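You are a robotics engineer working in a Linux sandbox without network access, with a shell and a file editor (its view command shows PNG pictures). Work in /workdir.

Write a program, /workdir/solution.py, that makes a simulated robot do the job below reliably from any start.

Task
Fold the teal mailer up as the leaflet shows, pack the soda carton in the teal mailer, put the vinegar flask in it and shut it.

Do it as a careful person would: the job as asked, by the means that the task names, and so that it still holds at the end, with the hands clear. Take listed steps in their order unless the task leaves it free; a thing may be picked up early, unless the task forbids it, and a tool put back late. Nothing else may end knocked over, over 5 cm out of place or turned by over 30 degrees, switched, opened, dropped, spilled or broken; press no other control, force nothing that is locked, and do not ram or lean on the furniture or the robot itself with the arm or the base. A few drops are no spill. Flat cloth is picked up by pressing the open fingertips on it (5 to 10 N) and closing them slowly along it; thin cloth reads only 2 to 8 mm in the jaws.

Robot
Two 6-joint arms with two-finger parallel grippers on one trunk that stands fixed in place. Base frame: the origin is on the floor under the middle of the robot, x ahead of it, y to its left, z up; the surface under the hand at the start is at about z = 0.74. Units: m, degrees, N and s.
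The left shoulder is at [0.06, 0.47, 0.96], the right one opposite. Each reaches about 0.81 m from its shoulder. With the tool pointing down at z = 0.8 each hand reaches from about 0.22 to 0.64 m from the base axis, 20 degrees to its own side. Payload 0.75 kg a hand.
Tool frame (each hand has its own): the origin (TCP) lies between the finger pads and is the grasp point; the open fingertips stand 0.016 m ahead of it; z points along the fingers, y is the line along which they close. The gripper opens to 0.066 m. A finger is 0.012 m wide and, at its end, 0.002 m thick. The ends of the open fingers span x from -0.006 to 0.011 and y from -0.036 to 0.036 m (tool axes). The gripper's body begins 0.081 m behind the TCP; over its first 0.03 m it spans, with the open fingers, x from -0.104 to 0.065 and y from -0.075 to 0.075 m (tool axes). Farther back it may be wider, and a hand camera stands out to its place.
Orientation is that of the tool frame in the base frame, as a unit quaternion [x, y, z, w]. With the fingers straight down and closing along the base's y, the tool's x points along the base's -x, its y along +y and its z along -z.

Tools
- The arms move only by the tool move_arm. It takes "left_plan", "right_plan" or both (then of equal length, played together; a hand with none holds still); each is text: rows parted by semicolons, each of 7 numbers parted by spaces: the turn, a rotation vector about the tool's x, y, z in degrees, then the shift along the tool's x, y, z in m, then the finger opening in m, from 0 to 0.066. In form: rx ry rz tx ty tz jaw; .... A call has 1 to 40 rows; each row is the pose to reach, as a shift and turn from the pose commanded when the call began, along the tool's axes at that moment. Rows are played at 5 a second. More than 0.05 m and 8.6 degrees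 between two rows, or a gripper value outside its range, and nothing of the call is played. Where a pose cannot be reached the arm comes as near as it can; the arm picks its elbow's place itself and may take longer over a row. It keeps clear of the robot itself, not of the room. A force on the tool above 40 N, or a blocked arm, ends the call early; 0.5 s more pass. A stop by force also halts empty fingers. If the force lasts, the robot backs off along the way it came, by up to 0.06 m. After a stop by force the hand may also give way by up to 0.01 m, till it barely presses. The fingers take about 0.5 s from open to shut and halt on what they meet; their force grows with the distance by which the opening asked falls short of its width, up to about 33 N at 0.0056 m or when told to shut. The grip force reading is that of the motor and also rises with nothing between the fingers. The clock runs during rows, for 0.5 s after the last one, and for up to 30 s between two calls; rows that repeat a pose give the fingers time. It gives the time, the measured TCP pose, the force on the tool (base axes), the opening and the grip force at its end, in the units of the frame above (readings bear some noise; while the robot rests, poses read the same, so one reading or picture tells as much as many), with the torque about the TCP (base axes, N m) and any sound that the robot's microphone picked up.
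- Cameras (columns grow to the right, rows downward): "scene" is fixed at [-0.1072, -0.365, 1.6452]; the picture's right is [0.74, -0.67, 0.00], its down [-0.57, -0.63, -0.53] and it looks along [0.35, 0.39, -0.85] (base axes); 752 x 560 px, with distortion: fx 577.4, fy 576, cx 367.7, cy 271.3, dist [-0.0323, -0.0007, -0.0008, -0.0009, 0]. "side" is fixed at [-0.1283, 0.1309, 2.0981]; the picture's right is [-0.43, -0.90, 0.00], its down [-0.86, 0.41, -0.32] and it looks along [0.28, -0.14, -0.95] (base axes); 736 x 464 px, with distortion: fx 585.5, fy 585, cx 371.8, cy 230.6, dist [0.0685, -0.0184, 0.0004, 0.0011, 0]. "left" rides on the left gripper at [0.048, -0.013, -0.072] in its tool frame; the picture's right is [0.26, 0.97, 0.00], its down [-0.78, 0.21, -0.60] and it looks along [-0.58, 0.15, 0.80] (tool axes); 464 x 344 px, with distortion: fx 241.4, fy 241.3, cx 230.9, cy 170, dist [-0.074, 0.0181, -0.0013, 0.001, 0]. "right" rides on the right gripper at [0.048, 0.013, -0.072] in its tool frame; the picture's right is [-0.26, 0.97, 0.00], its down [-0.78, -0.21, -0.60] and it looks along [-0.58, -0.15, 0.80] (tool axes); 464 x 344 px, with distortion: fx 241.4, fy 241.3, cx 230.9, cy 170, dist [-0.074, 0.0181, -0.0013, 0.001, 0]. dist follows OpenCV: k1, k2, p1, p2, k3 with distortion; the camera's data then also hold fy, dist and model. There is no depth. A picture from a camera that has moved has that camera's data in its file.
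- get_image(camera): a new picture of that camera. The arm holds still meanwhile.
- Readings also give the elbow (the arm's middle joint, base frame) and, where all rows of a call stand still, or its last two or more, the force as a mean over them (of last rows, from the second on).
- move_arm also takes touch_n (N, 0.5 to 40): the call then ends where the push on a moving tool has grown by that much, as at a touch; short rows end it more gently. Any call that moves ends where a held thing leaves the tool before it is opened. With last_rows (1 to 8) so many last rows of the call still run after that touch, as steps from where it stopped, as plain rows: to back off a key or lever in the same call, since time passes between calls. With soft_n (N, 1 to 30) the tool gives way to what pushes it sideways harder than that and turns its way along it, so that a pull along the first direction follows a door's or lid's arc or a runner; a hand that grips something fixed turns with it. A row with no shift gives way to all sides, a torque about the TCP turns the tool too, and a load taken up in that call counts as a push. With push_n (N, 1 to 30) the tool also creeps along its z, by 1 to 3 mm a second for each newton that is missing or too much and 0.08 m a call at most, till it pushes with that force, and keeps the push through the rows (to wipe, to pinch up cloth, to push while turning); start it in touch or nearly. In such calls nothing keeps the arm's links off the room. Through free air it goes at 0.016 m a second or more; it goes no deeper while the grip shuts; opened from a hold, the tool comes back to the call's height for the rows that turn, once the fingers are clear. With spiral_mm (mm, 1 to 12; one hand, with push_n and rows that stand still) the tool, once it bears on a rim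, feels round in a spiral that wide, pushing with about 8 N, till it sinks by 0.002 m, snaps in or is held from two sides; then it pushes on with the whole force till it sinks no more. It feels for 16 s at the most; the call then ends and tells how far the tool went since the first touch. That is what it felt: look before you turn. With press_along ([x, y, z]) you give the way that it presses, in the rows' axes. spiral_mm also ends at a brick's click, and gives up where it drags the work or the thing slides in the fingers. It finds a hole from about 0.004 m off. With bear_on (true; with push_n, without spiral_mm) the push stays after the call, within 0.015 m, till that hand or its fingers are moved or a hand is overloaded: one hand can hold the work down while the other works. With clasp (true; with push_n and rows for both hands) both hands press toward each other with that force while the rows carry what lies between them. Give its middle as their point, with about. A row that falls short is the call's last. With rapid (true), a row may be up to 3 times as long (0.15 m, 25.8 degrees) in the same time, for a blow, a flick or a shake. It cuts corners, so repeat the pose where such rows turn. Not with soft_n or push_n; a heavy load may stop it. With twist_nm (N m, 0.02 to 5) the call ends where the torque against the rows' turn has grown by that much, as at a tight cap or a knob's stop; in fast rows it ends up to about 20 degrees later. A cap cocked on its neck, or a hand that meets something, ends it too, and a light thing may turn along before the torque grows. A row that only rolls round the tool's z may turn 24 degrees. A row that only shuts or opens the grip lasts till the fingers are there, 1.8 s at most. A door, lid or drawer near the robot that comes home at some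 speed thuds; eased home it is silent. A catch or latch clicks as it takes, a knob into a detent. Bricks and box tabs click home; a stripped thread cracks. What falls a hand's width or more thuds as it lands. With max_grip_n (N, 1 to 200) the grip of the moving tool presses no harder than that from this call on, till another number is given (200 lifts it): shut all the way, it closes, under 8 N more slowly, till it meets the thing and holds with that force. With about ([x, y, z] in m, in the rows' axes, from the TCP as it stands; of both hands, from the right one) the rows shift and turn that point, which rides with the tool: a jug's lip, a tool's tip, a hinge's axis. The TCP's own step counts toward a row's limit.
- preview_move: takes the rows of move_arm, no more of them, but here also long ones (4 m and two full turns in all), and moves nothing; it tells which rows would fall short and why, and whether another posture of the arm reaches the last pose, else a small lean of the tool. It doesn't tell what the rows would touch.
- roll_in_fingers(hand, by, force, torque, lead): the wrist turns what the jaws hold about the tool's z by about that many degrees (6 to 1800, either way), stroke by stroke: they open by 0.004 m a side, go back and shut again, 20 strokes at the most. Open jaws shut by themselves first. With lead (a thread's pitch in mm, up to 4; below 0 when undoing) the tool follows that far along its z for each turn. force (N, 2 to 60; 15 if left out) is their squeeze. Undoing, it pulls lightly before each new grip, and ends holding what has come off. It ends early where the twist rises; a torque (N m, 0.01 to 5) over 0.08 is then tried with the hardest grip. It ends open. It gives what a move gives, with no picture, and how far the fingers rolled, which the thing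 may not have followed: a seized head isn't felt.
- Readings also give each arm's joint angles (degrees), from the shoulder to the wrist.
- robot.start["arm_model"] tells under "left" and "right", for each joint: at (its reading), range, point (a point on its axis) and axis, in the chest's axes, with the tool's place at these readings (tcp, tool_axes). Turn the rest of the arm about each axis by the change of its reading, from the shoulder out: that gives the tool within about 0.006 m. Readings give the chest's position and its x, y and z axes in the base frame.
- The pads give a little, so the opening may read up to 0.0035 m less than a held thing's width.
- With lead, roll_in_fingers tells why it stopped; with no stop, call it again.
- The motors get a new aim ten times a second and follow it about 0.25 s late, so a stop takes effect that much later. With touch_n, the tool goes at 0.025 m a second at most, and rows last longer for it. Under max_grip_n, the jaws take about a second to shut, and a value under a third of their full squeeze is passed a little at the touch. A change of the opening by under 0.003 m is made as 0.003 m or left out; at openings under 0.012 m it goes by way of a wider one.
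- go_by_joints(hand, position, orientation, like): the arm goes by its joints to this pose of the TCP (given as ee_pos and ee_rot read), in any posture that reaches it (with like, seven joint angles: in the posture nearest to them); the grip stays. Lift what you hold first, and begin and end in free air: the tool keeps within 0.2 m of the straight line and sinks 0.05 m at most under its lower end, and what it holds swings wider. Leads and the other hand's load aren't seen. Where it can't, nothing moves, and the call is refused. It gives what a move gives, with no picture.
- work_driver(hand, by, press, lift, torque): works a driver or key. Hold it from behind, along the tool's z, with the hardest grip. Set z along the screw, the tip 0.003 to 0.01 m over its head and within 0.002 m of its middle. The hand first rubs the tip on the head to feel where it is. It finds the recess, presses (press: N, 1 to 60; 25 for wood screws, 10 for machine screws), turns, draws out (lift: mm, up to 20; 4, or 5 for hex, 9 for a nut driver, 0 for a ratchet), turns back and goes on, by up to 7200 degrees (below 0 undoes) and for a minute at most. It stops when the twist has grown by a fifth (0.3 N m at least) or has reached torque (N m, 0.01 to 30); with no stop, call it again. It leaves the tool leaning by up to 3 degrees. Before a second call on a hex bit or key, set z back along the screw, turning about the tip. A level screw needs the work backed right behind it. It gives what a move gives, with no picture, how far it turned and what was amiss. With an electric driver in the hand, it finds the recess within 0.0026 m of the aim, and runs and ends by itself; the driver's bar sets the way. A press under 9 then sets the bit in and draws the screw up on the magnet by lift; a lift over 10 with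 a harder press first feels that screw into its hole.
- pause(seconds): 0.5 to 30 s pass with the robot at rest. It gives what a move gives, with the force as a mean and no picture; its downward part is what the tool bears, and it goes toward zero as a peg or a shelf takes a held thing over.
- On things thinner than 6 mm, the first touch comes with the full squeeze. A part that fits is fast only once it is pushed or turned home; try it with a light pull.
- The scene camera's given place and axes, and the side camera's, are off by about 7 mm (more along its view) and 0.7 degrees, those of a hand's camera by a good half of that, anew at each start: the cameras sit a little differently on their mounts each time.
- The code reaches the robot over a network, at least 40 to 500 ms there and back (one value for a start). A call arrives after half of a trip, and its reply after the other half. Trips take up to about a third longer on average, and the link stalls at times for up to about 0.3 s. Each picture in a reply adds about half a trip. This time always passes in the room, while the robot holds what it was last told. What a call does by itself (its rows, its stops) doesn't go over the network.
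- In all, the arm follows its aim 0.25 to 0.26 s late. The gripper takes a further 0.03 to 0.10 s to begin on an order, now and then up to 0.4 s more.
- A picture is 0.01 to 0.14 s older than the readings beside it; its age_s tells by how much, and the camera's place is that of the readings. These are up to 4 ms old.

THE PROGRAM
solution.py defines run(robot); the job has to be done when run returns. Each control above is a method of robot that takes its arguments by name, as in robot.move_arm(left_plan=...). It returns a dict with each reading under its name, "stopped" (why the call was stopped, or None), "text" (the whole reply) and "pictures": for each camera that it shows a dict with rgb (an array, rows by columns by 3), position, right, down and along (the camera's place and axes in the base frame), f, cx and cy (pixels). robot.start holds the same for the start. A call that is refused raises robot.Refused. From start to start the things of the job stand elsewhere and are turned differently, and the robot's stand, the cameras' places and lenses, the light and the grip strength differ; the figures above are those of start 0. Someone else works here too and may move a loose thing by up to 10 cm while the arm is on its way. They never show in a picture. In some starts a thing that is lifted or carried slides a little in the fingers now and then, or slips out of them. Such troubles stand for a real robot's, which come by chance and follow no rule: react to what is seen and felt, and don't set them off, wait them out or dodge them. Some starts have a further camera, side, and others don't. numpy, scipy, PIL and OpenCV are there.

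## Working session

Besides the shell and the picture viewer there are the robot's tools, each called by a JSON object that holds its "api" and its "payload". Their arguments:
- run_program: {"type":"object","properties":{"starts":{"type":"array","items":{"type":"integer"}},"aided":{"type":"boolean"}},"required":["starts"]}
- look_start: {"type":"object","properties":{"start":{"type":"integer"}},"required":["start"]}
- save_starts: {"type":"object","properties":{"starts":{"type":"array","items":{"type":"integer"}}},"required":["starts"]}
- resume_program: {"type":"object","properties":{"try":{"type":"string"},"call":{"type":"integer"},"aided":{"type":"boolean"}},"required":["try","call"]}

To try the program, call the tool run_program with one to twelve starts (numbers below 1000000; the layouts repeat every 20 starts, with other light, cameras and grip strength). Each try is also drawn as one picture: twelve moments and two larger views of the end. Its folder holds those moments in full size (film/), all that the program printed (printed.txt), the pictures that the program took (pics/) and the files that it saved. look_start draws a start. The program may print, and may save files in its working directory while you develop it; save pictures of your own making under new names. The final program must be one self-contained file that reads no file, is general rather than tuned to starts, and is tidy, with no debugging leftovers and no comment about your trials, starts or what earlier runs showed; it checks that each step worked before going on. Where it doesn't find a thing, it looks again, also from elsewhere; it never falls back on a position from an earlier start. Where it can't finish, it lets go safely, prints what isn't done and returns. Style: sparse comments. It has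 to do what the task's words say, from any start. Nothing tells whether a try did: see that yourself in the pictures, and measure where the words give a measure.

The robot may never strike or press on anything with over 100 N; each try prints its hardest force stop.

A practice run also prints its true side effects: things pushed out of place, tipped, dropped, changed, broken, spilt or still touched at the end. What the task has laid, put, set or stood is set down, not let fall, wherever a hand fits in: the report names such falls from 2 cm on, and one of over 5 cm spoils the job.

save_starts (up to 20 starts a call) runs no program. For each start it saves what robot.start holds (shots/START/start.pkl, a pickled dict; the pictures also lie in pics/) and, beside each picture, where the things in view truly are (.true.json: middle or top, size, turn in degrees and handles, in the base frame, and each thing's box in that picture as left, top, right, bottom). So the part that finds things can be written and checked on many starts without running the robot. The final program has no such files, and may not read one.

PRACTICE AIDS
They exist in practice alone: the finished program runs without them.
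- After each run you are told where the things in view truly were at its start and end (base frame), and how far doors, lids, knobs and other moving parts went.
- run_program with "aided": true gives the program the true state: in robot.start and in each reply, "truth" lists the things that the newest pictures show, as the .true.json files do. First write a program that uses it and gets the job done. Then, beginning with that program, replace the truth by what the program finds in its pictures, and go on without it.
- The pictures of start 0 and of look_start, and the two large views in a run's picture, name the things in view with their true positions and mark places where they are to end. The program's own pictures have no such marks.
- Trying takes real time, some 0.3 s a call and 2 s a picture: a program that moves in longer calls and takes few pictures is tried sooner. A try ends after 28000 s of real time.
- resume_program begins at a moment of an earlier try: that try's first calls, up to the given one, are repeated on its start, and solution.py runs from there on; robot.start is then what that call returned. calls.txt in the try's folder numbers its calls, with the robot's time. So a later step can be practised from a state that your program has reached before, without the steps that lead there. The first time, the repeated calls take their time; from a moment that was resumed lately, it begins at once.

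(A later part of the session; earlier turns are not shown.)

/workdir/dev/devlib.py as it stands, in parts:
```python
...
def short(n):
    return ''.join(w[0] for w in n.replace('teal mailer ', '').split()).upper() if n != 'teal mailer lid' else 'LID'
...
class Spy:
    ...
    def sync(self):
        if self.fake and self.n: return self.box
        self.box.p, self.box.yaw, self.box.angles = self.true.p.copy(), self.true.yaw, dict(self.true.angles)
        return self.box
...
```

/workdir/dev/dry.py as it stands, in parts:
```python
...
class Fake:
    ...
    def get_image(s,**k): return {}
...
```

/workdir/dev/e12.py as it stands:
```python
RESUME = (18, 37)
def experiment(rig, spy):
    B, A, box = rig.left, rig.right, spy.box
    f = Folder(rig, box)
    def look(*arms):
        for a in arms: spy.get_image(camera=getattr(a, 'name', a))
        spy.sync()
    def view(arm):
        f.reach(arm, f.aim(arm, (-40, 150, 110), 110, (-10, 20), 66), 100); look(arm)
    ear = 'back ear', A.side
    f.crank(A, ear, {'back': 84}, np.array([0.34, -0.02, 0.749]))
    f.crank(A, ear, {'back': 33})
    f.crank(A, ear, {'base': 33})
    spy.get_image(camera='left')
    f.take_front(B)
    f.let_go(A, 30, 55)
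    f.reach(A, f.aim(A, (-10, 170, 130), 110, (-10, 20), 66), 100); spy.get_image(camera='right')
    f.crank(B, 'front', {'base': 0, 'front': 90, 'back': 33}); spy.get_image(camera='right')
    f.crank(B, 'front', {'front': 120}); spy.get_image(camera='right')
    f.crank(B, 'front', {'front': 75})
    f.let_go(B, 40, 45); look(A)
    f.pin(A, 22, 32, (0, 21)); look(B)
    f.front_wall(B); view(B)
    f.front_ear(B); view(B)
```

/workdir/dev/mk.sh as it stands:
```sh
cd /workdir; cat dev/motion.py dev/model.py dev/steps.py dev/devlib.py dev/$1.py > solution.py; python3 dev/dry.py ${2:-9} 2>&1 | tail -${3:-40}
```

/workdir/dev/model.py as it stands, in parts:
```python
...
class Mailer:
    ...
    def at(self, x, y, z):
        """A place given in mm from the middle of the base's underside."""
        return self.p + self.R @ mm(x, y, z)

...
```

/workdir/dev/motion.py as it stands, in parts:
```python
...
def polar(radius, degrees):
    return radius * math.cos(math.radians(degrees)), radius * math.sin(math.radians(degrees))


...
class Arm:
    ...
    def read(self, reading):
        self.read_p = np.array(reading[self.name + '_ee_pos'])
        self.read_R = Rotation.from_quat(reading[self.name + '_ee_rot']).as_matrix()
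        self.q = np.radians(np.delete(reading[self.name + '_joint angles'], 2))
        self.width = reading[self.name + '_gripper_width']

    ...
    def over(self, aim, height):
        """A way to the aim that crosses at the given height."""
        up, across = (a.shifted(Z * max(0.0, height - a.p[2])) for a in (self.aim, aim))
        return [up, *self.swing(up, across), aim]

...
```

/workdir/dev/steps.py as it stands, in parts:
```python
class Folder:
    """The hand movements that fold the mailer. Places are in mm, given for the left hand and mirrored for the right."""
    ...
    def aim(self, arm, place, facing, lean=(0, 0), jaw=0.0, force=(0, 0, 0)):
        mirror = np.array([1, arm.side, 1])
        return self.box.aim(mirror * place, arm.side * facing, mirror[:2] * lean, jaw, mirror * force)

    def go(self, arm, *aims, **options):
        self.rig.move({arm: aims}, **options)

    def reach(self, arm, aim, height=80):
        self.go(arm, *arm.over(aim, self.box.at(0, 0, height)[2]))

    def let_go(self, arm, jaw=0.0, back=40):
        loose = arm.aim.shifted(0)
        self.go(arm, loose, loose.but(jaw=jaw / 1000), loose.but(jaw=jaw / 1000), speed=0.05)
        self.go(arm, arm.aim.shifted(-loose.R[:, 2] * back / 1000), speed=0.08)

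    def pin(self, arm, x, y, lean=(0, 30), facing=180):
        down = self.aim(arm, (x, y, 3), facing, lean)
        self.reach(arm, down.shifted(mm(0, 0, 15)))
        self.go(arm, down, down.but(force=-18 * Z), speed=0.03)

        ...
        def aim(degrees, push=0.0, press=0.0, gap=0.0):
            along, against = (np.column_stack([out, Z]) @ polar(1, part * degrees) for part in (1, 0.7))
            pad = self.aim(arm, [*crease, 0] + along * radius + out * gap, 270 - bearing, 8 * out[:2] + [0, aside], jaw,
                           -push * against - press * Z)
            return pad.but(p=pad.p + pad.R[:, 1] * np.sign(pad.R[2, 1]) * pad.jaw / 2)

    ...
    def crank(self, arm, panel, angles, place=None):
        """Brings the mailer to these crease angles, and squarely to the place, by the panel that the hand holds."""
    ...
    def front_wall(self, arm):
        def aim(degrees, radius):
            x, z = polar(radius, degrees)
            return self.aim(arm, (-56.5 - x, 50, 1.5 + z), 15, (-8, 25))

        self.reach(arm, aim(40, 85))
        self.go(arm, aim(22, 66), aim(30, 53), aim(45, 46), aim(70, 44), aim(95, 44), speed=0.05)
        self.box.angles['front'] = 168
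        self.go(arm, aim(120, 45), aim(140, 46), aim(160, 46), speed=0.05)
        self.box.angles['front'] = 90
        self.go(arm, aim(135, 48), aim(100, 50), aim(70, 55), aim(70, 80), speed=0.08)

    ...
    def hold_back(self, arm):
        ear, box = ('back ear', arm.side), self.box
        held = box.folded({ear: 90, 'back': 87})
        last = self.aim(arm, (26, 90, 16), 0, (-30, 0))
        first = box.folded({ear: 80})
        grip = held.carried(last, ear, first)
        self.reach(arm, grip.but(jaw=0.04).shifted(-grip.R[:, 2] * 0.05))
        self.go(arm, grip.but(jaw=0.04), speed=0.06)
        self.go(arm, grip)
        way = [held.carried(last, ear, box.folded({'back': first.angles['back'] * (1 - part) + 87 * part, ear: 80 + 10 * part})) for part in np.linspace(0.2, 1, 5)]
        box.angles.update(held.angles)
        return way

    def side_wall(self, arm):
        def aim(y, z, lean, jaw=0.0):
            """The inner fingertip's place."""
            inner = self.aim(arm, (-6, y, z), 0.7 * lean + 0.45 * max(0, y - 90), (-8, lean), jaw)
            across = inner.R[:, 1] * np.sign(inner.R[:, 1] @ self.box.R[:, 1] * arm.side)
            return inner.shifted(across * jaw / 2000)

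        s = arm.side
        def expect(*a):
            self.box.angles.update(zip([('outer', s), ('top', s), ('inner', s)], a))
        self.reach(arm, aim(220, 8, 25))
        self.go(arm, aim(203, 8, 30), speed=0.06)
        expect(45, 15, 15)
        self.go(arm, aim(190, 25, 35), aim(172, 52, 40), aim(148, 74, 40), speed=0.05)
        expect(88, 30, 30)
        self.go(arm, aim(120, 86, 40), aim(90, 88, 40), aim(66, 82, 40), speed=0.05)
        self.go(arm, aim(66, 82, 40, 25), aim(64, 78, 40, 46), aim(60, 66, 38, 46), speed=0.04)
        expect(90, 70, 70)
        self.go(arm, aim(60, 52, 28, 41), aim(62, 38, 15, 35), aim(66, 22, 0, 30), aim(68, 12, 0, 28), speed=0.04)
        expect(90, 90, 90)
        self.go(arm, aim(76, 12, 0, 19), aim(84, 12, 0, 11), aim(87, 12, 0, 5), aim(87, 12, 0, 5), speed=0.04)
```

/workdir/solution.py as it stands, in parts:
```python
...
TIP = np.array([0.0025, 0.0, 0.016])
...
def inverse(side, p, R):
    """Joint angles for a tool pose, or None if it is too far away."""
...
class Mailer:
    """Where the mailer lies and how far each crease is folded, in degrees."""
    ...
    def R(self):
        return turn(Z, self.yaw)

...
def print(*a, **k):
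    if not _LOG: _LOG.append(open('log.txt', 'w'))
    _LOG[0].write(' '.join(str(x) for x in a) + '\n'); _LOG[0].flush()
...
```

View /tmp/d.png

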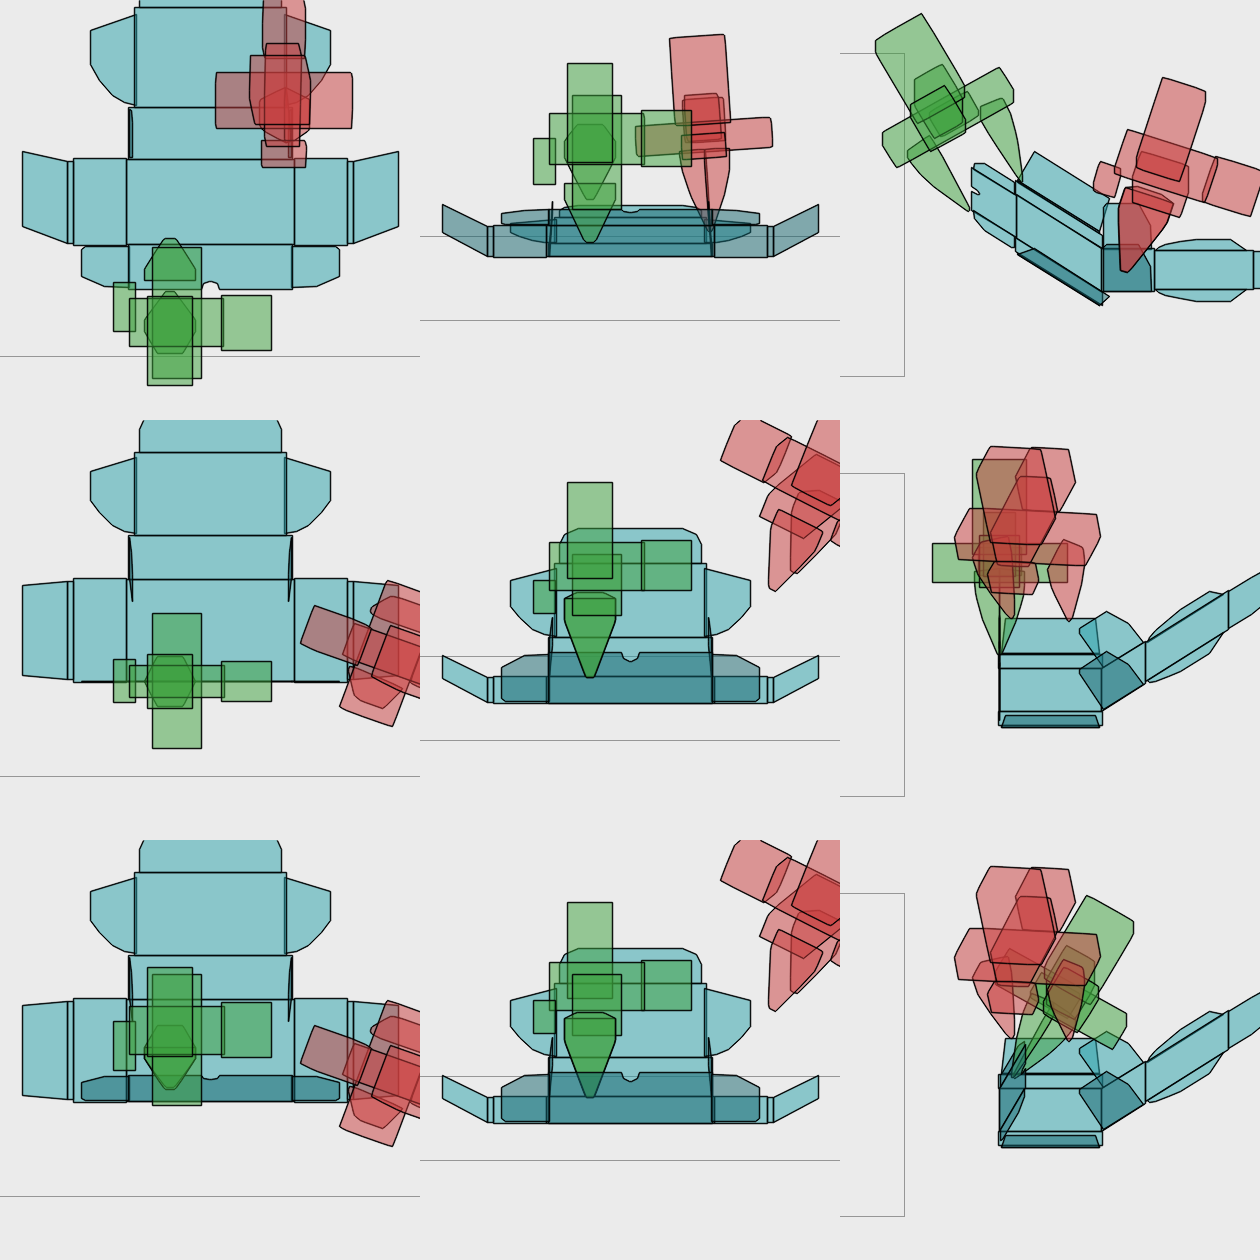

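```bash
cd /workdir; python3 - <<'EOF'
s=open('dev/e12.py').read()
s=s.replace("{'back': 84}, np.array([0.34, -0.02, 0.749])","{'back': 80}, np.array([0.365, -0.02, 0.749])").replace("f.crank(A, ear, {'back': 33})","f.crank(A, ear, {'back': 31}, np.array([0.34, -0.02, 0.749]))").replace("{'base': 33}","{'base': 31}")
s=s.replace("'back': 33})","'back': 31}, np.array([0.365, 0, 0.749]))")
open('dev/e12.py','w').write(s)
s=open('dev/steps.py').read()
s=s.replace("self.reach(arm, aim(40, 85))\n        self.go(arm, aim(22, 66), aim(30, 53), aim(45, 46),","self.reach(arm, aim(50, 85))\n        self.go(arm, aim(30, 58), aim(45, 47),")
open('dev/steps.py','w').write(s)
EOF
sh dev/mk.sh e12
```

```text
38 r cam-front 10; r cam-front earR 10; r f+-back earR -1; r f--back earR -1
44 l f+-front -2; l f--front -2
49 l f+-front -1; l f--front -1
67 l f--front -1
69 l f+-front 1; l f+-front earL -1
dry ok 72 s 72 calls
```

{"api": "resume_program", "payload": {"try": "018_start9", "call": 37, "aided": true}}

```text
start 9: the program ran to its end; ended at 179 s after 35 calls; force stops 0; side effects: ck box is still touched; picture: runs/022_start9/film.png
truly, at the start (base frame, m): teal mailer middle [0.342, -0.02, 0.75], turned -90.0 degrees; soda carton middle [0.42, 0.328, 0.764], turned 124.0 degrees; teal mailer inside top [0.346, -0.02, 0.752], turned -90.0 degrees; vinegar flask middle [0.389, -0.374, 0.761], turned -18.0 degrees; teal mailer left wall top middle [0.342, 0.136, 0.75], turned to -0.0 degrees (shut 90.0, open 0.0); teal mailer left inner wall middle [0.342, 0.168, 0.75], turned to -0.0 degrees (shut 90.0, open 0.0); teal mailer left outer wall middle [0.342, 0.103, 0.75], turned to 0.0 degrees (shut 90.0, open 0.0); teal mailer left front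 ear middle [0.257, 0.095, 0.75], turned to -0.0 degrees (shut 90.0, open 0.0); teal mailer left back ear middle [0.427, 0.095, 0.75], turned to 0.0 degrees (shut 90.0, open 0.0); teal mailer right inner wall middle [0.342, -0.208, 0.75], turned to -0.0 degrees (shut 90.0, open 0.0); teal mailer right wall top middle [0.342, -0.176, 0.75], turned to -0.0 degrees (shut 90.0, open 0.0); teal mailer right back ear middle [0.427, -0.135, 0.75], turned to 0.0 degrees (shut 90.0, open 0.0); teal mailer right outer wall middle [0.342, -0.143, 0.75], turned to 0.0 degrees (shut 90.0, open 0.0); teal mailer front wall middle [0.256, -0.02, 0.75], turned to 0.0 degrees (shut 90.0, open 0.0); teal mailer back wall middle [0.428, -0.02, 0.75], turned to -0.0 degrees (shut 90.0, open 0.0); teal mailer right lid wing middle [0.513, -0.124, 0.75], turned to 0.0 degrees (shut 90.0, open 0.0)
truly, at the end (base frame, m): teal mailer middle [0.366, 0.003, 0.75], turned -90.0 degrees; soda carton middle [0.42, 0.328, 0.764], turned 124.0 degrees; teal mailer inside top [0.37, 0.003, 0.752], turned -90.0 degrees; vinegar flask middle [0.389, -0.373, 0.761], turned -18.0 degrees; cleaning kit board middle [0.42, -0.02, 0.744], turned -90.0 degrees; teal mailer right back ear middle [0.436, -0.087, 0.785], turned to 89.2 degrees (shut 90.0, open 0.0); teal mailer back wall middle [0.449, 0.003, 0.764], turned to 26.8 degrees (shut 90.0, open 0.0); teal mailer right outer wall middle [0.366, -0.12, 0.751], turned to 0.3 degrees (shut 90.0, open 0.0); teal mailer front wall middle [0.302, 0.003, 0.779], turned to 75.7 degrees (shut 90.0, open 0.0); teal mailer left front ear middle [0.326, 0.092, 0.784], turned to 90.7 degrees (shut 90.0, open 0.0); teal mailer left inner wall middle [0.365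, 0.181, 0.773], turned to 47.6 degrees (shut 90.0, open 0.0); teal mailer right front ear middle [0.296, -0.112, 0.776], turned to -14.6 degrees (shut 90.0, open 0.0); teal mailer right wall top middle [0.366, -0.153, 0.751], turned to 0.7 degrees (shut 90.0, open 0.0); teal mailer left wall top middle [0.365, 0.159, 0.751], turned to 0.8 degrees (shut 90.0, open 0.0); teal mailer left outer wall middle [0.365, 0.126, 0.751], turned to 0.3 degrees (shut 90.0, open 0.0); teal mailer left back ear middle [0.436, 0.093, 0.785], turned to 89.0 degrees (shut 90.0, open 0.0)
truly, parts that move: teal mailer left wall top turns from 90 (shut) to 0 (open) degrees: -0 at the start, -0 to 2.5 on the way, 0.8 at the end; teal mailer left inner wall turns from 90 (shut) to 0 (open) degrees: -0 at the start, -0 to 94.4 on the way, 47.6 at the end; teal mailer left outer wall turns from 90 (shut) to 0 (open) degrees: 0 at the start, -0.1 to 0.6 on the way, 0.3 at the end; teal mailer left front ear turns from 90 (shut) to 0 (open) degrees: -0 at the start, -20.2 to 167.4 on the way, 90.7 at the end; teal mailer left back ear turns from 90 (shut) to 0 (open) degrees: 0 at the start, 0 to 172 on the way, 89 at the end; teal mailer right inner wall turns from 90 (shut) to 0 (open) degrees: -0 at the start, -0 to 95.7 on the way, 48 at the end; teal mailer right wall top turns from 90 (shut) to 0 (open) degrees: -0 at the start, -0 to 3.7 on the way, 0.7 at the end; teal mailer right back ear turns from 90 (shut) to 0 (open) degrees: 0 at the start, 0 to 170.3 on the way, 89.2 at the end
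```

```bash
cd /workdir; cut -c1-130 runs/022_*/log.txt | grep -v 'pic [a-z]* $'; python3 dev/mont.py last 3 0.9 'p0*'
```

```text
38 r 39,-88,31 e -1,1,-1 F 1,2,5 w 1.8 | RBE 91 RIW 48 BW 77 LIW 47 tilt 0/1 carton 420,328,764/124/0 flask 389,-374,761/-18/0 boa
39 r 67,-88,34 e 0,0,-1 F -6,-7,2 w 1.8 | RBE 93 BW 31 tilt 2/3 box 342,-19,0.0
40 r 82,-88,24 e 1,1,2 F -10,-9,4 w 1.8 | LID 1 tilt 33/33 box 352,-18,0.0
42 l -88,45,115 e -1,2,-4 F 0,4,3 w 66.0 | FW 1
43 l -63,45,72 e -2,1,-3 F -1,3,3 w 66.0 | 
44 l -63,45,72 e 1,0,-2 F -1,2,2 w 2.6 | FW 30 BW 21 tilt 23/24 box 347,-18,0.0
45 r 82,-88,24 e 0,1,1 F -8,-6,3 w 29.8 | RBE 89 FW 31 BW 25 LID 0 tilt 24/23
46 r 99,-85,76 e 0,0,-2 F -13,-12,0 w 29.8 | FW 32 tilt 23/23 box 346,-18,0.5
47 r -10,-170,130 e -1,0,-2 F 6,5,-2 w 63.8 | FW 33 LBE 89 box 346,-17,0.5
48 pic right FW 34
49 l -56,45,31 e -1,-2,1 F -5,8,4 w 2.0 | FW 87 BW 26 tilt 1/2 box 364,1,-1.0
50 pic right box 364,1,-0.5
51 l -41,45,27 e -1,-2,1 F -9,9,3 w 1.9 | FW 118 tilt 0/1 box 364,2,0.0
52 pic right box 365,2,0.0
53 l -64,45,30 e -1,-1,-1 F 5,-9,0 w 1.8 | FW 75 box 362,2,0.5
54 l -64,45,30 e -2,0,-1 F 5,-10,-4 w 39.8 | FW 61 tilt 0/0 box 363,2,0.5
55 l -76,45,74 e -1,2,-3 F 1,-1,-5 w 39.8 | 
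57 r 22,-32,18 e -2,-1,-3 F 1,1,4 w 0.0 | box 363,2,0.0
58 r 22,-32,3 e -2,1,1 F 0,-2,25 w 0.0 | box 364,3,0.0
60 l -111,50,67 e 0,1,-2 F 0,-2,4 w 0.0 | box 364,3,0.5
61 l -53,50,45 e -9,-1,-5 F -8,7,2 w 0.0 | FW 95
62 l -13,50,17 e -16,-7,10 F -18,19,25 w 0.0 | FW 145 LFE -20 RFE -20 box 365,2,0.0
63 l -84,50,77 e 1,1,-2 F 4,-7,-5 w 0.0 | FW 75 LFE -14 RFE -14 box 366,2,0.0
64 l -40,150,110 e -3,0,-2 F 6,-6,-3 w 66.0 | box 366,3,0.0
66 l -83,96,30 e -1,0,-1 F 0,-2,5 w 66.0 | 
67 l -45,85,30 e -5,0,-4 F -8,7,3 w 55.1 | LFE 77 FW 85
68 l -49,64,30 e 1,2,-3 F -5,7,3 w 27.3 | LFE 145 FW 83
69 l -58,64,30 e 2,1,-2 F 6,-6,-6 w 12.2 | LFE 167 FW 82 flask 389,-373,761/-18/0
70 l -41,86,75 e -1,0,-2 F -1,0,-6 w 62.1 | LFE 90 FW 75
71 l -40,150,110 e -1,-1,-2 F 5,-7,-2 w 65.1 | 
```

View /tmp/a.png

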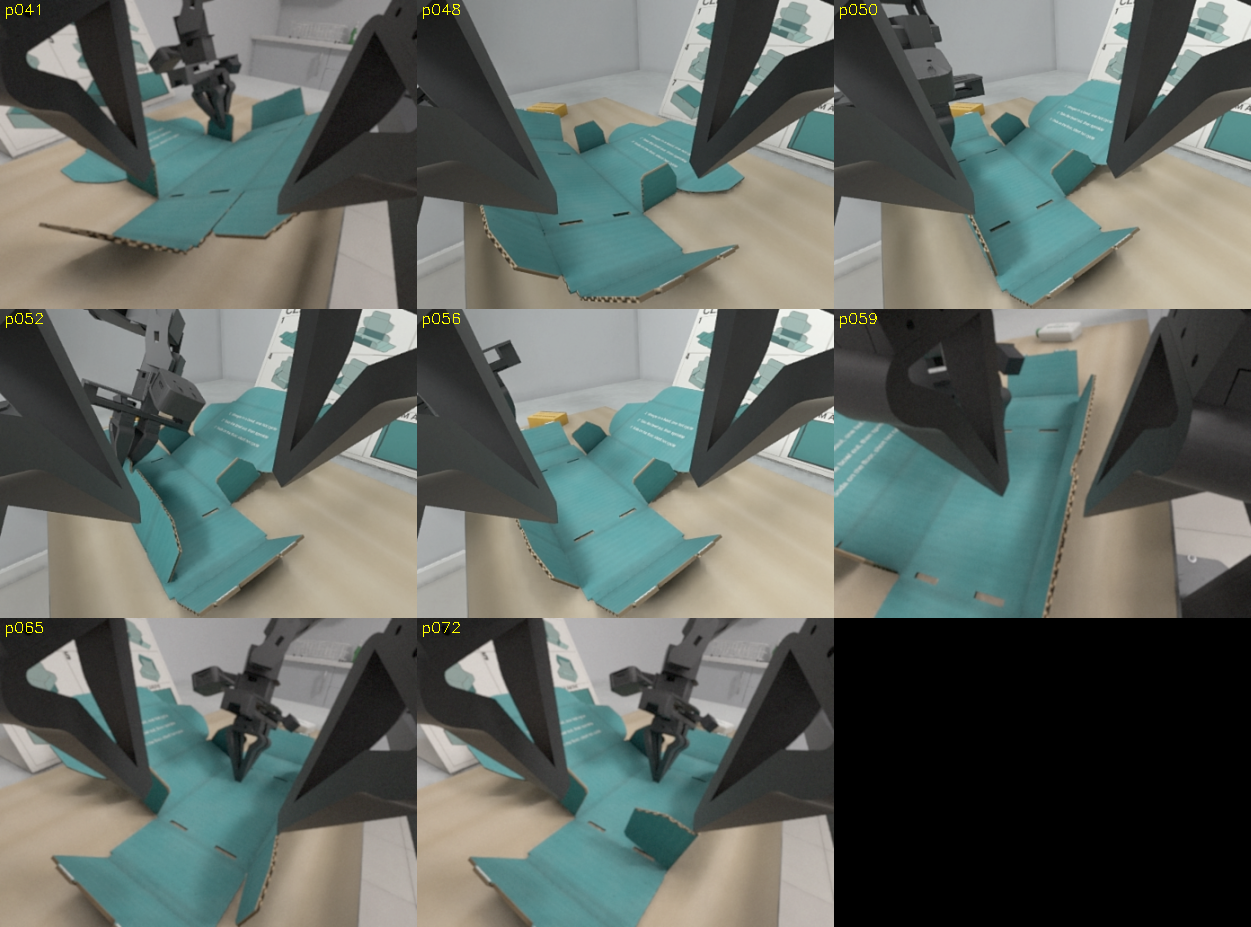

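```bash
cd /workdir
cat > dev/e13.py <<'EOF'
RESUME = (22, 72)
def experiment(rig, spy):
    B, A, box = rig.left, rig.right, spy.box
    f = Folder(rig, box)
    def look(*arms):
        for a in arms: spy.get_image(camera=getattr(a, 'name', a))
        spy.sync()
    def view(arm):
        f.reach(arm, f.aim(arm, (-20, 150, 110), 100, (-10, 20), 66), 100); look(arm)
    f.let_go(A, 0, 80); view(A)
    f.pin(B, -10, 55, (0, 15)); look(A)
    way = f.hold_back(A)
    f.let_go(B, 0, 80)
    f.go(A, *way, speed=0.06); view(B)
    spy.get_image(camera='scene')
    go = f.go
    def go2(*a, **k):
        go(*a, **k); spy.get_image(camera='side')
    f.go = go2
    f.side_wall(B)
EOF
DRAW=84,96,100 sh dev/mk.sh e13
```

```text
78 l f+-front earL -1
82 r f--back earR -1
83 l d405-lid -1; l d405-wingL -1; l f+-back earL 2; r rail-lid -1; r rail-tuck 1; r rail-wingR -1; r mount-lid 7; r mount-wingR -1; r f+-wingR -1; r f--back -1; r f--lid -1; r f--wingR -1
84 l d405-tuck 2
85 r f+-back earR -1
91 l f+-innerL -1; l f--innerL -1
Traceback (most recent call last):
  File "/workdir/dev/dry.py", line 43, in <module>
    try: S.run(f)
         ~~~~~^^^
  File "/workdir/solution.py", line 520, in run
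    experiment(rig, spy)
    ~~~~~~~~~~^^^^^^^^^^
  File "/workdir/solution.py", line 544, in experiment
    f.side_wall(B)
    ~~~~~~~~~~~^^^
  File "/workdir/solution.py", line 428, in side_wall
    self.go(arm, aim(66, 82, 40, 25), aim(64, 78, 40, 46), aim(60, 66, 38, 46), speed=0.04)
    ~~~~~~~^^^^^^^^^^^^^^^^^^^^^^^^^^^^^^^^^^^^^^^^^^^^^^^^^^^^^^^^^^^^^^^^^^^^^^^^^^^^^^^^
  File "/workdir/solution.py", line 542, in go2
    go(*a, **k); spy.get_image(camera='side')
    ~~^^^^^^^^^
  File "/workdir/solution.py", line 298, in go
    self.rig.move({arm: aims}, **options)
    ~~~~~~~~~~~~~^^^^^^^^^^^^^^^^^^^^^^^^
  File "/workdir/solution.py", line 209, in move
    rows = {arm.name + '_plan': arm.rows(plan[first:first + 40]) for arm, plan in plans.items()}
                                ~~~~~~~~^^^^^^^^^^^^^^^^^^^^^^^^
  File "/workdir/dev/dry.py", line 10, in nrows
    def nrows(self,aims): played[self.name]=aims; return orows(self,aims)
                                                         ~~~~~^^^^^^^^^^^
  File "/workdir/solution.py", line 176, in rows
    raise Failed(f'the {self.name} hand cannot reach {aim.p.round(3)} {np.degrees(self.commanded).round()}')
solution.Failed: the left hand cannot reach [0.4 0.1 0.8] [  44.   23.  116.   76.   22. -175.]
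```

View /tmp/d.png

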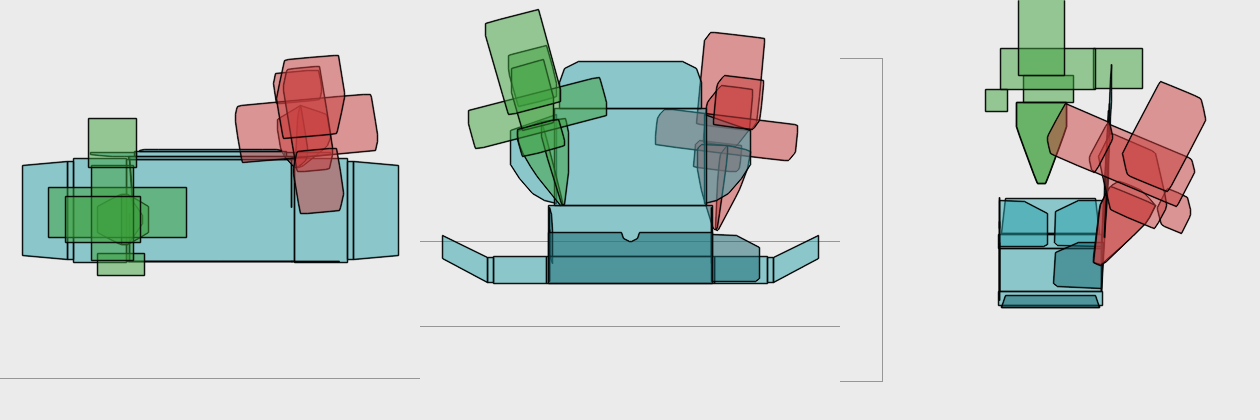

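```bash
cd /workdir; python3 - <<'EOF'
s=open('dev/steps.py').read()
a=s.index("        self.go(arm, grip)\n        way = [held"); b=s.index("    def side_wall")
s=s[:a]+"        box.angles.update(first.angles)\n        self.go(arm, grip)\n\n"+s[b:]
s=s.replace("0.7 * lean + 0.45","0.85 * lean + 0.4")
open('dev/steps.py','w').write(s)
s=open('dev/e13.py').read()
s=s.replace("way = f.hold_back(A)","f.hold_back(A)").replace("f.go(A, *way, speed=0.06); view(B)","view(B); f.crank(A, ('back ear', A.side), {'back': 88, ('back ear', A.side): 90}); look(B)")
open('dev/e13.py','w').write(s)
EOF
DRAW=87,95,99 sh dev/mk.sh e13
```

```text
78 l f+-front earL -1
82 r f+-back earR -1; r f--back earR -1
92 l f+-innerL -1; l f--innerL -1
Traceback (most recent call last):
  File "/workdir/dev/dry.py", line 43, in <module>
    try: S.run(f)
         ~~~~~^^^
  File "/workdir/solution.py", line 518, in run
    experiment(rig, spy)
    ~~~~~~~~~~^^^^^^^^^^
  File "/workdir/solution.py", line 542, in experiment
    f.side_wall(B)
    ~~~~~~~~~~~^^^
  File "/workdir/solution.py", line 426, in side_wall
    self.go(arm, aim(66, 82, 40, 25), aim(64, 78, 40, 46), aim(60, 66, 38, 46), speed=0.04)
    ~~~~~~~^^^^^^^^^^^^^^^^^^^^^^^^^^^^^^^^^^^^^^^^^^^^^^^^^^^^^^^^^^^^^^^^^^^^^^^^^^^^^^^^
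  File "/workdir/solution.py", line 540, in go2
    go(*a, **k); spy.get_image(camera='side')
    ~~^^^^^^^^^
  File "/workdir/solution.py", line 298, in go
    self.rig.move({arm: aims}, **options)
    ~~~~~~~~~~~~~^^^^^^^^^^^^^^^^^^^^^^^^
  File "/workdir/solution.py", line 209, in move
    rows = {arm.name + '_plan': arm.rows(plan[first:first + 40]) for arm, plan in plans.items()}
                                ~~~~~~~~^^^^^^^^^^^^^^^^^^^^^^^^
  File "/workdir/dev/dry.py", line 10, in nrows
    def nrows(self,aims): played[self.name]=aims; return orows(self,aims)
                                                         ~~~~~^^^^^^^^^^^
  File "/workdir/solution.py", line 176, in rows
    raise Failed(f'the {self.name} hand cannot reach {aim.p.round(3)} {np.degrees(self.commanded).round()}')
solution.Failed: the left hand cannot reach [0.3 0.1 0.8] [  45.   24.  117.   82.   22. -176.]
```

View /tmp/d.png

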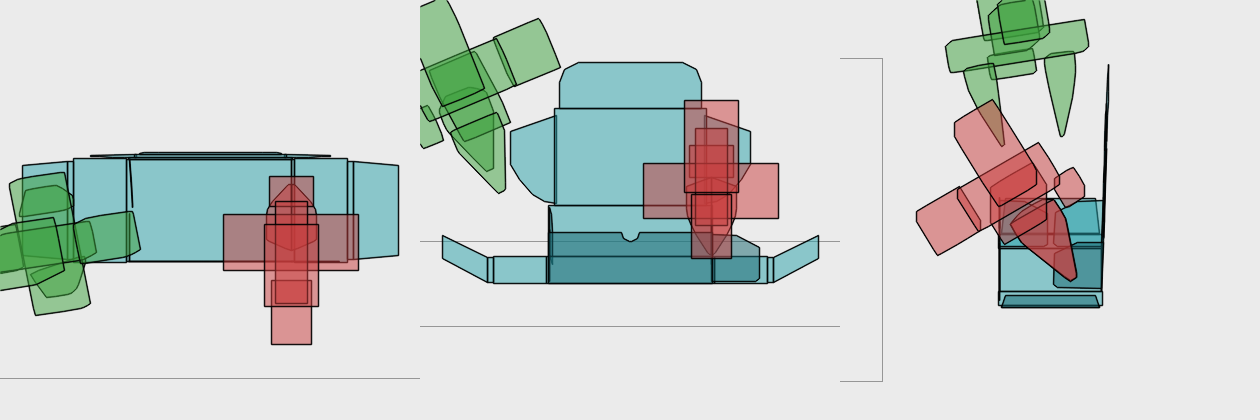

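```bash
cd /workdir; cat > /tmp/m.py <<'EOF'
import sys; sys.path.insert(0,'/workdir')
from solution import *
import builtins
box=Mailer([0.365,0,0.749])
for place in [(-6,210,8),(-6,150,74),(-6,66,82),(-6,80,15)]:
    builtins.print(place)
    for lx in (-8,0):
        for ly in (0,15,30,40):
            out=[]
            for fc in (0,20,45,90):
                a=box.aim(place,fc,(lx,ly)); q=np.degrees(inverse(1,a.p-a.R@TIP,a.R)); out.append('%5.0f'%q[5])
            builtins.print('  lean',lx,ly,'q',q[:5].round(),'q6',*out)
EOF
python3 /tmp/m.py
```

```text
(-6, 210, 8)
  lean -8 0 q [ 44.  26. 115. -10.  34.] q6  -127  -107   -82   -38
  lean -8 15 q [ 38.  23. 123.  21.  20.] q6  -162  -142  -117   -72
  lean -8 30 q [ 30.  24. 129.  80.  22.] q6   133   154   179  -135
  lean -8 40 q [ 25.  27. 132.  98.  32.] q6   111   131   157  -158
  lean 0 0 q [ 41.  29. 109.  -0.  42.] q6  -139  -119   -94   -49
  lean 0 15 q [ 35.  25. 118.  25.  31.] q6  -166  -146  -121   -76
  lean 0 30 q [ 27.  26. 124.  62.  30.] q6   152   172  -163  -117
  lean 0 40 q [ 22.  28. 126.  80.  37.] q6   130   150   175  -139
(-6, 150, 74)
  lean -8 0 q [ 50.  24. 102.  -8.  50.] q6  -125  -105   -80   -35
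  lean -8 15 q [ 45.  18. 112.   9.  33.] q6  -142  -122   -97   -52
  lean -8 30 q [ 38.  17. 121.  48.  24.] q6   176  -164  -139   -93
  lean -8 40 q [ 34.  18. 126.  80.  28.] q6   142   162  -172  -127
  lean 0 0 q [47. 27. 96. -0. 57.] q6  -133  -113   -88   -43
  lean 0 15 q [ 42.  21. 107.  16.  43.] q6  -150  -130  -105   -60
  lean 0 30 q [ 36.  19. 116.  45.  35.] q6   180  -160  -135   -90
  lean 0 40 q [ 31.  20. 120.  67.  36.] q6   155   175  -159  -114
(-6, 66, 82)
  lean -8 0 q [57. 34. 82. -8. 60.] q6  -120  -100   -75   -30
  lean -8 15 q [52. 27. 96.  4. 41.] q6  -130  -110   -85   -40
  lean -8 30 q [ 48.  23. 107.  34.  25.] q6  -160  -140  -115   -70
  lean -8 40 q [ 45.  23. 113.  70.  23.] q6   162  -178  -152  -107
  lean 0 0 q [54. 37. 76. -0. 67.] q6  -126  -106   -81   -36
  lean 0 15 q [50. 30. 90. 13. 49.] q6  -138  -118   -93   -48
  lean 0 30 q [ 45.  26. 102.  37.  36.] q6  -163  -143  -118   -73
  lean 0 40 q [ 42.  26. 108.  62.  33.] q6   171  -168  -143   -98
(-6, 80, 15)
  lean -8 0 q [56. 39. 88. -9. 49.] q6  -119   -99   -74   -29
  lean -8 15 q [ 51.  33. 100.   6.  30.] q6  -134  -114   -88   -44
  lean -8 30 q [ 46.  31. 110.  55.  18.] q6   175  -164  -139   -93
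  lean -8 40 q [ 43.  32. 115.  96.  22.] q6   132   152   178  -137
  lean 0 0 q [53. 41. 82. -0. 56.] q6  -127  -107   -82   -37
  lean 0 15 q [48. 36. 95. 16. 39.] q6  -143  -123   -98   -53
  lean 0 30 q [ 44.  33. 105.  49.  29.] q6  -179  -159  -133   -88
  lean 0 40 q [ 40.  34. 110.  78.  30.] q6   151   171  -164  -118
```

```bash
cd /workdir; python3 - <<'EOF'
s=open('dev/steps.py').read()
a=s.index("    def side_wall")
s=s[:a]+'''    def side_wall(self, arm):
        def aim(y, z, lean, facing=0, jaw=0.0):
            """The inner fingertip's place."""
            across, down = polar(jaw / 2, lean)
            return self.aim(arm, (-10, y + across, z - down), facing, (-3, lean), jaw)

        s = arm.side
        def expect(*a):
            self.box.angles.update(zip([('outer', s), ('top', s), ('inner', s)], a))
        self.reach(arm, aim(218, 12, 28, 70))
        self.go(arm, aim(203, 12, 30, 65), speed=0.06)
        expect(40, 10, 55)
        self.go(arm, aim(190, 25, 32, 60), aim(172, 52, 32, 50), aim(148, 74, 30, 35), speed=0.05)
        expect(88, 15, 60)
        self.go(arm, aim(120, 86, 25, 20), aim(90, 88, 20, 8), aim(66, 82, 15), speed=0.05)
        expect(90, 25, 70)
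        self.go(arm, aim(66, 82, 15, 0, 25), aim(63, 78, 15, 0, 52), aim(56, 64, 15, 0, 58), speed=0.04)
        expect(90, 70, 85)
        self.go(arm, aim(57, 50, 12, 0, 47), aim(62, 36, 8, 0, 37), aim(68, 22, 3, 0, 30), aim(70, 12, 0, 0, 27), speed=0.04)
        expect(90, 90, 90)
        self.go(arm, aim(76, 12, 0, 0, 19), aim(84, 12, 0, 0, 11), aim(87, 12, 0, 0, 5), aim(87, 12, 0, 0, 5), speed=0.04)
'''
open('dev/steps.py','w').write(s)
EOF
sed -i 's/f.pin(B, -10, 55, (0, 15))/f.pin(B, -10, 55, (0, 5))/' dev/e13.py
cat >> dev/e13.py <<'EOF'
    f.go = go
    f.let_go(B, 30, 70); view(B)
EOF
sh dev/mk.sh e13
```

```text
82 r f+-back earR -1; r f--back earR -1
92 l f+-innerL -1; l f--innerL -1
98 l f+-innerL -1
102 l f+-front earL 2; l f+-back earL 0; l f+-topL -1; l f--front earL 0; l f--outerL -1; l f--topL -1
dry ok 60 s 107 calls
```

{"api": "resume_program", "payload": {"try": "022_start9", "call": 72, "aided": true}}

```text
start 9: the program ran to its end; ended at 247 s after 35 calls; force stops 0; side effects: ck box right back ear is still touched; picture: runs/023_start9/film.png
truly, at the start (base frame, m): teal mailer middle [0.342, -0.02, 0.75], turned -90.0 degrees; soda carton middle [0.42, 0.328, 0.764], turned 124.0 degrees; teal mailer inside top [0.346, -0.02, 0.752], turned -90.0 degrees; vinegar flask middle [0.389, -0.374, 0.761], turned -18.0 degrees; teal mailer left wall top middle [0.342, 0.136, 0.75], turned to -0.0 degrees (shut 90.0, open 0.0); teal mailer left inner wall middle [0.342, 0.168, 0.75], turned to -0.0 degrees (shut 90.0, open 0.0); teal mailer left outer wall middle [0.342, 0.103, 0.75], turned to 0.0 degrees (shut 90.0, open 0.0); teal mailer left front ear middle [0.257, 0.095, 0.75], turned to -0.0 degrees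 (shut 90.0, open 0.0); teal mailer left back ear middle [0.427, 0.095, 0.75], turned to 0.0 degrees (shut 90.0, open 0.0); teal mailer right inner wall middle [0.342, -0.208, 0.75], turned to -0.0 degrees (shut 90.0, open 0.0); teal mailer right wall top middle [0.342, -0.176, 0.75], turned to -0.0 degrees (shut 90.0, open 0.0); teal mailer right back ear middle [0.427, -0.135, 0.75], turned to 0.0 degrees (shut 90.0, open 0.0); teal mailer right outer wall middle [0.342, -0.143, 0.75], turned to 0.0 degrees (shut 90.0, open 0.0); teal mailer front wall middle [0.256, -0.02, 0.75], turned to 0.0 degrees (shut 90.0, open 0.0); teal mailer back wall middle [0.428, -0.02, 0.75], turned to -0.0 degrees (shut 90.0, open 0.0); teal mailer right lid wing middle [0.513, -0.124, 0.75], turned to 0.0 degrees (shut 90.0, open 0.0)
truly, at the end (base frame, m): teal mailer middle [0.364, 0.001, 0.751], turned -90.0 degrees; soda carton middle [0.42, 0.328, 0.764], turned 124.0 degrees; teal mailer inside top [0.368, 0.001, 0.752], turned -90.0 degrees; vinegar flask middle [0.389, -0.373, 0.761], turned -18.0 degrees; teal mailer right back ear middle [0.399, -0.089, 0.781], turned to 89.7 degrees (shut 90.0, open 0.0); teal mailer right outer wall middle [0.364, -0.122, 0.751], turned to 0.9 degrees (shut 90.0, open 0.0); teal mailer right wall top middle [0.364, -0.155, 0.752], turned to 0.6 degrees (shut 90.0, open 0.0); cleaning kit board middle [0.42, -0.02, 0.744], turned -90.0 degrees; teal mailer right front ear middle [0.294, -0.113, 0.776], turned to -14.6 degrees (shut 90.0, open 0.0); teal mailer right inner wall middle [0.364, -0.177, 0.774], turned to 48.0 degrees (shut 90.0, open 0.0); teal mailer back wall middle [0.424, 0.001, 0.78], turned to 83.3 degrees (shut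 90.0, open 0.0); teal mailer left lid wing middle [0.434, 0.105, 0.865], turned to 0.0 degrees (shut 90.0, open 0.0); teal mailer left inner wall middle [0.364, 0.18, 0.772], turned to 48.1 degrees (shut 90.0, open 0.0); teal mailer right lid wing middle [0.434, -0.102, 0.864], turned to 0.0 degrees (shut 90.0, open 0.0); teal mailer left front ear middle [0.324, 0.091, 0.784], turned to 90.7 degrees (shut 90.0, open 0.0); teal mailer front wall middle [0.3, 0.001, 0.779], turned to 74.8 degrees (shut 90.0, open 0.0)
truly, parts that move: teal mailer left wall top turns from 90 (shut) to 0 (open) degrees: -0 at the start, -0 to 0.8 on the way, 0.2 at the end; teal mailer left inner wall turns from 90 (shut) to 0 (open) degrees: -0 at the start, -0 to 50 on the way, 48.1 at the end; teal mailer left outer wall turns from 90 (shut) to 0 (open) degrees: 0 at the start, -0.1 to 0.6 on the way, -0.1 at the end; teal mailer left front ear turns from 90 (shut) to 0 (open) degrees: -0 at the start, -20.2 to 167.4 on the way, 90.7 at the end; teal mailer left back ear turns from 90 (shut) to 0 (open) degrees: 0 at the start, 0 to 89.1 on the way, 89 at the end; teal mailer right inner wall turns from 90 (shut) to 0 (open) degrees: -0 at the start, -0 to 48.5 on the way, 48 at the end; teal mailer right wall top turns from 90 (shut) to 0 (open) degrees: -0 at the start, -0 to 0.7 on the way, 0.6 at the end; teal mailer right back ear turns from 90 (shut) to 0 (open) degrees: 0 at the start, 0 to 94.1 on the way, 89.7 at the end
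```

```bash
cd /workdir; cut -c1-150 runs/023_*/log.txt | grep -v 'pic [a-z]* $'; python3 dev/mont.py last 4 0.65 'p*'
```

```text
73 r 22,-32,3 e 0,1,0 F 0,0,7 w 0.0 | RBE 89 BW 26 FW 75 LFE 90 LIW 47 RFE -14 LBE 89 tilt 0/0 carton 420,328,764/124/0 flask 389,-373,761/-18/0 board
74 r 22,-61,78 e -1,-2,-3 F 6,6,-4 w 0.0 | RIW 48 box 366,4,0.0
75 r -20,-150,110 e -1,0,-2 F 4,7,-2 w 66.0 | 
77 l -10,55,18 e -1,2,-2 F 1,-2,3 w 0.0 | 
78 l -10,55,3 e 0,1,2 F 4,-3,26 w 0.0 | 
80 r 74,-100,79 e -2,1,-3 F -15,-11,1 w 40.0 | box 366,3,0.0
81 r 52,-95,34 e -1,0,-1 F 14,11,-4 w 40.0 | 
82 r 52,-95,34 e -3,2,1 F -4,-2,-1 w 1.8 | RBE 79 BW 27 tilt 0/1
83 l -10,55,3 e 0,0,2 F 0,2,10 w 0.0 | BW 26
84 l -10,62,83 e -2,1,-1 F -1,-1,-5 w 0.0 | box 365,2,0.5
85 l -20,150,110 e -3,0,-2 F 4,-7,-3 w 66.0 | tilt 1/2
87 r 26,-90,15 e -2,1,0 F 0,2,4 w 1.8 | RBE 89 BW 82 box 365,3,-0.5
90 l -10,218,12 e -1,0,-3 F 2,-2,3 w 0.0 | tilt 1/1 box 366,3,-0.5
92 l -10,203,12 e -2,0,-3 F -4,4,4 w 0.0 | RBE 88 box 366,2,-0.5
93 pic side LIW 48
94 l -10,148,74 e -1,0,-1 F 0,1,-6 w 0.0 | RBE 90 LIW 50 tilt 0/1 box 364,1,0.5
95 pic side LIW 48
96 l -10,66,82 e -2,0,-4 F -5,8,0 w 0.0 | RBE 89 BW 83 box 364,1,0.0
98 l -10,84,56 e -1,2,-3 F -5,8,3 w 57.8 | 
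100 l -10,84,12 e -1,2,-2 F -5,8,3 w 27.1 | 
102 l -10,90,12 e -3,0,-1 F 4,-8,-6 w 4.6 | LFE 93 FW 74
104 l -10,90,12 e -4,0,-2 F 4,-8,-5 w 29.6 | LFE 90
105 l -14,90,82 e -1,1,-1 F 0,0,-5 w 29.6 | 
106 l -20,150,110 e -1,0,-2 F 7,-6,-3 w 65.7 | 
```

View /tmp/a.png

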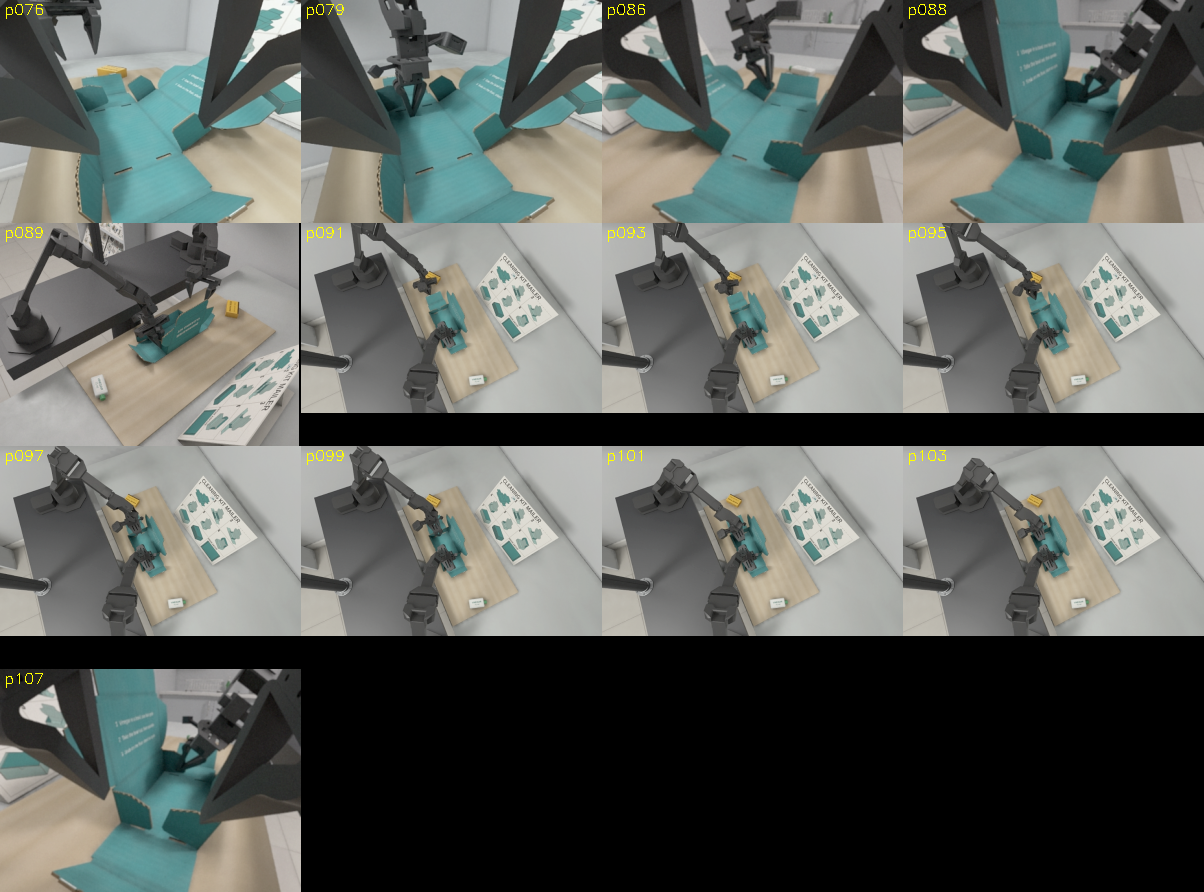

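```bash
cd /workdir; cat > dev/e13.py <<'EOF'
RESUME = (23, 88)
def experiment(rig, spy):
    B, A, box = rig.left, rig.right, spy.box
    f = Folder(rig, box)
    def look(*arms):
        for a in arms: spy.get_image(camera=getattr(a, 'name', a))
        spy.sync()
    def view(arm):
        f.reach(arm, f.aim(arm, (-20, 150, 110), 100, (-10, 20), 66), 100); look(arm)
    r = spy.get_image(camera='left'); print([short(t['name']) for t in r.get('truth', [])])
    go = f.go
    def go2(arm, *a, **k):
        for x in a: go(arm, x, **k)
    f.reach = lambda arm, aim, h=80: go(arm, *arm.over(aim, box.at(0, 0, h)[2]))
    f.go = go2
    f.side_wall(B)
    f.go = go
    f.let_go(B, 30, 70); view(B)
EOF
NOCHECK=1 sh dev/mk.sh e13
```

```text
dry ok 36 s 112 calls
```

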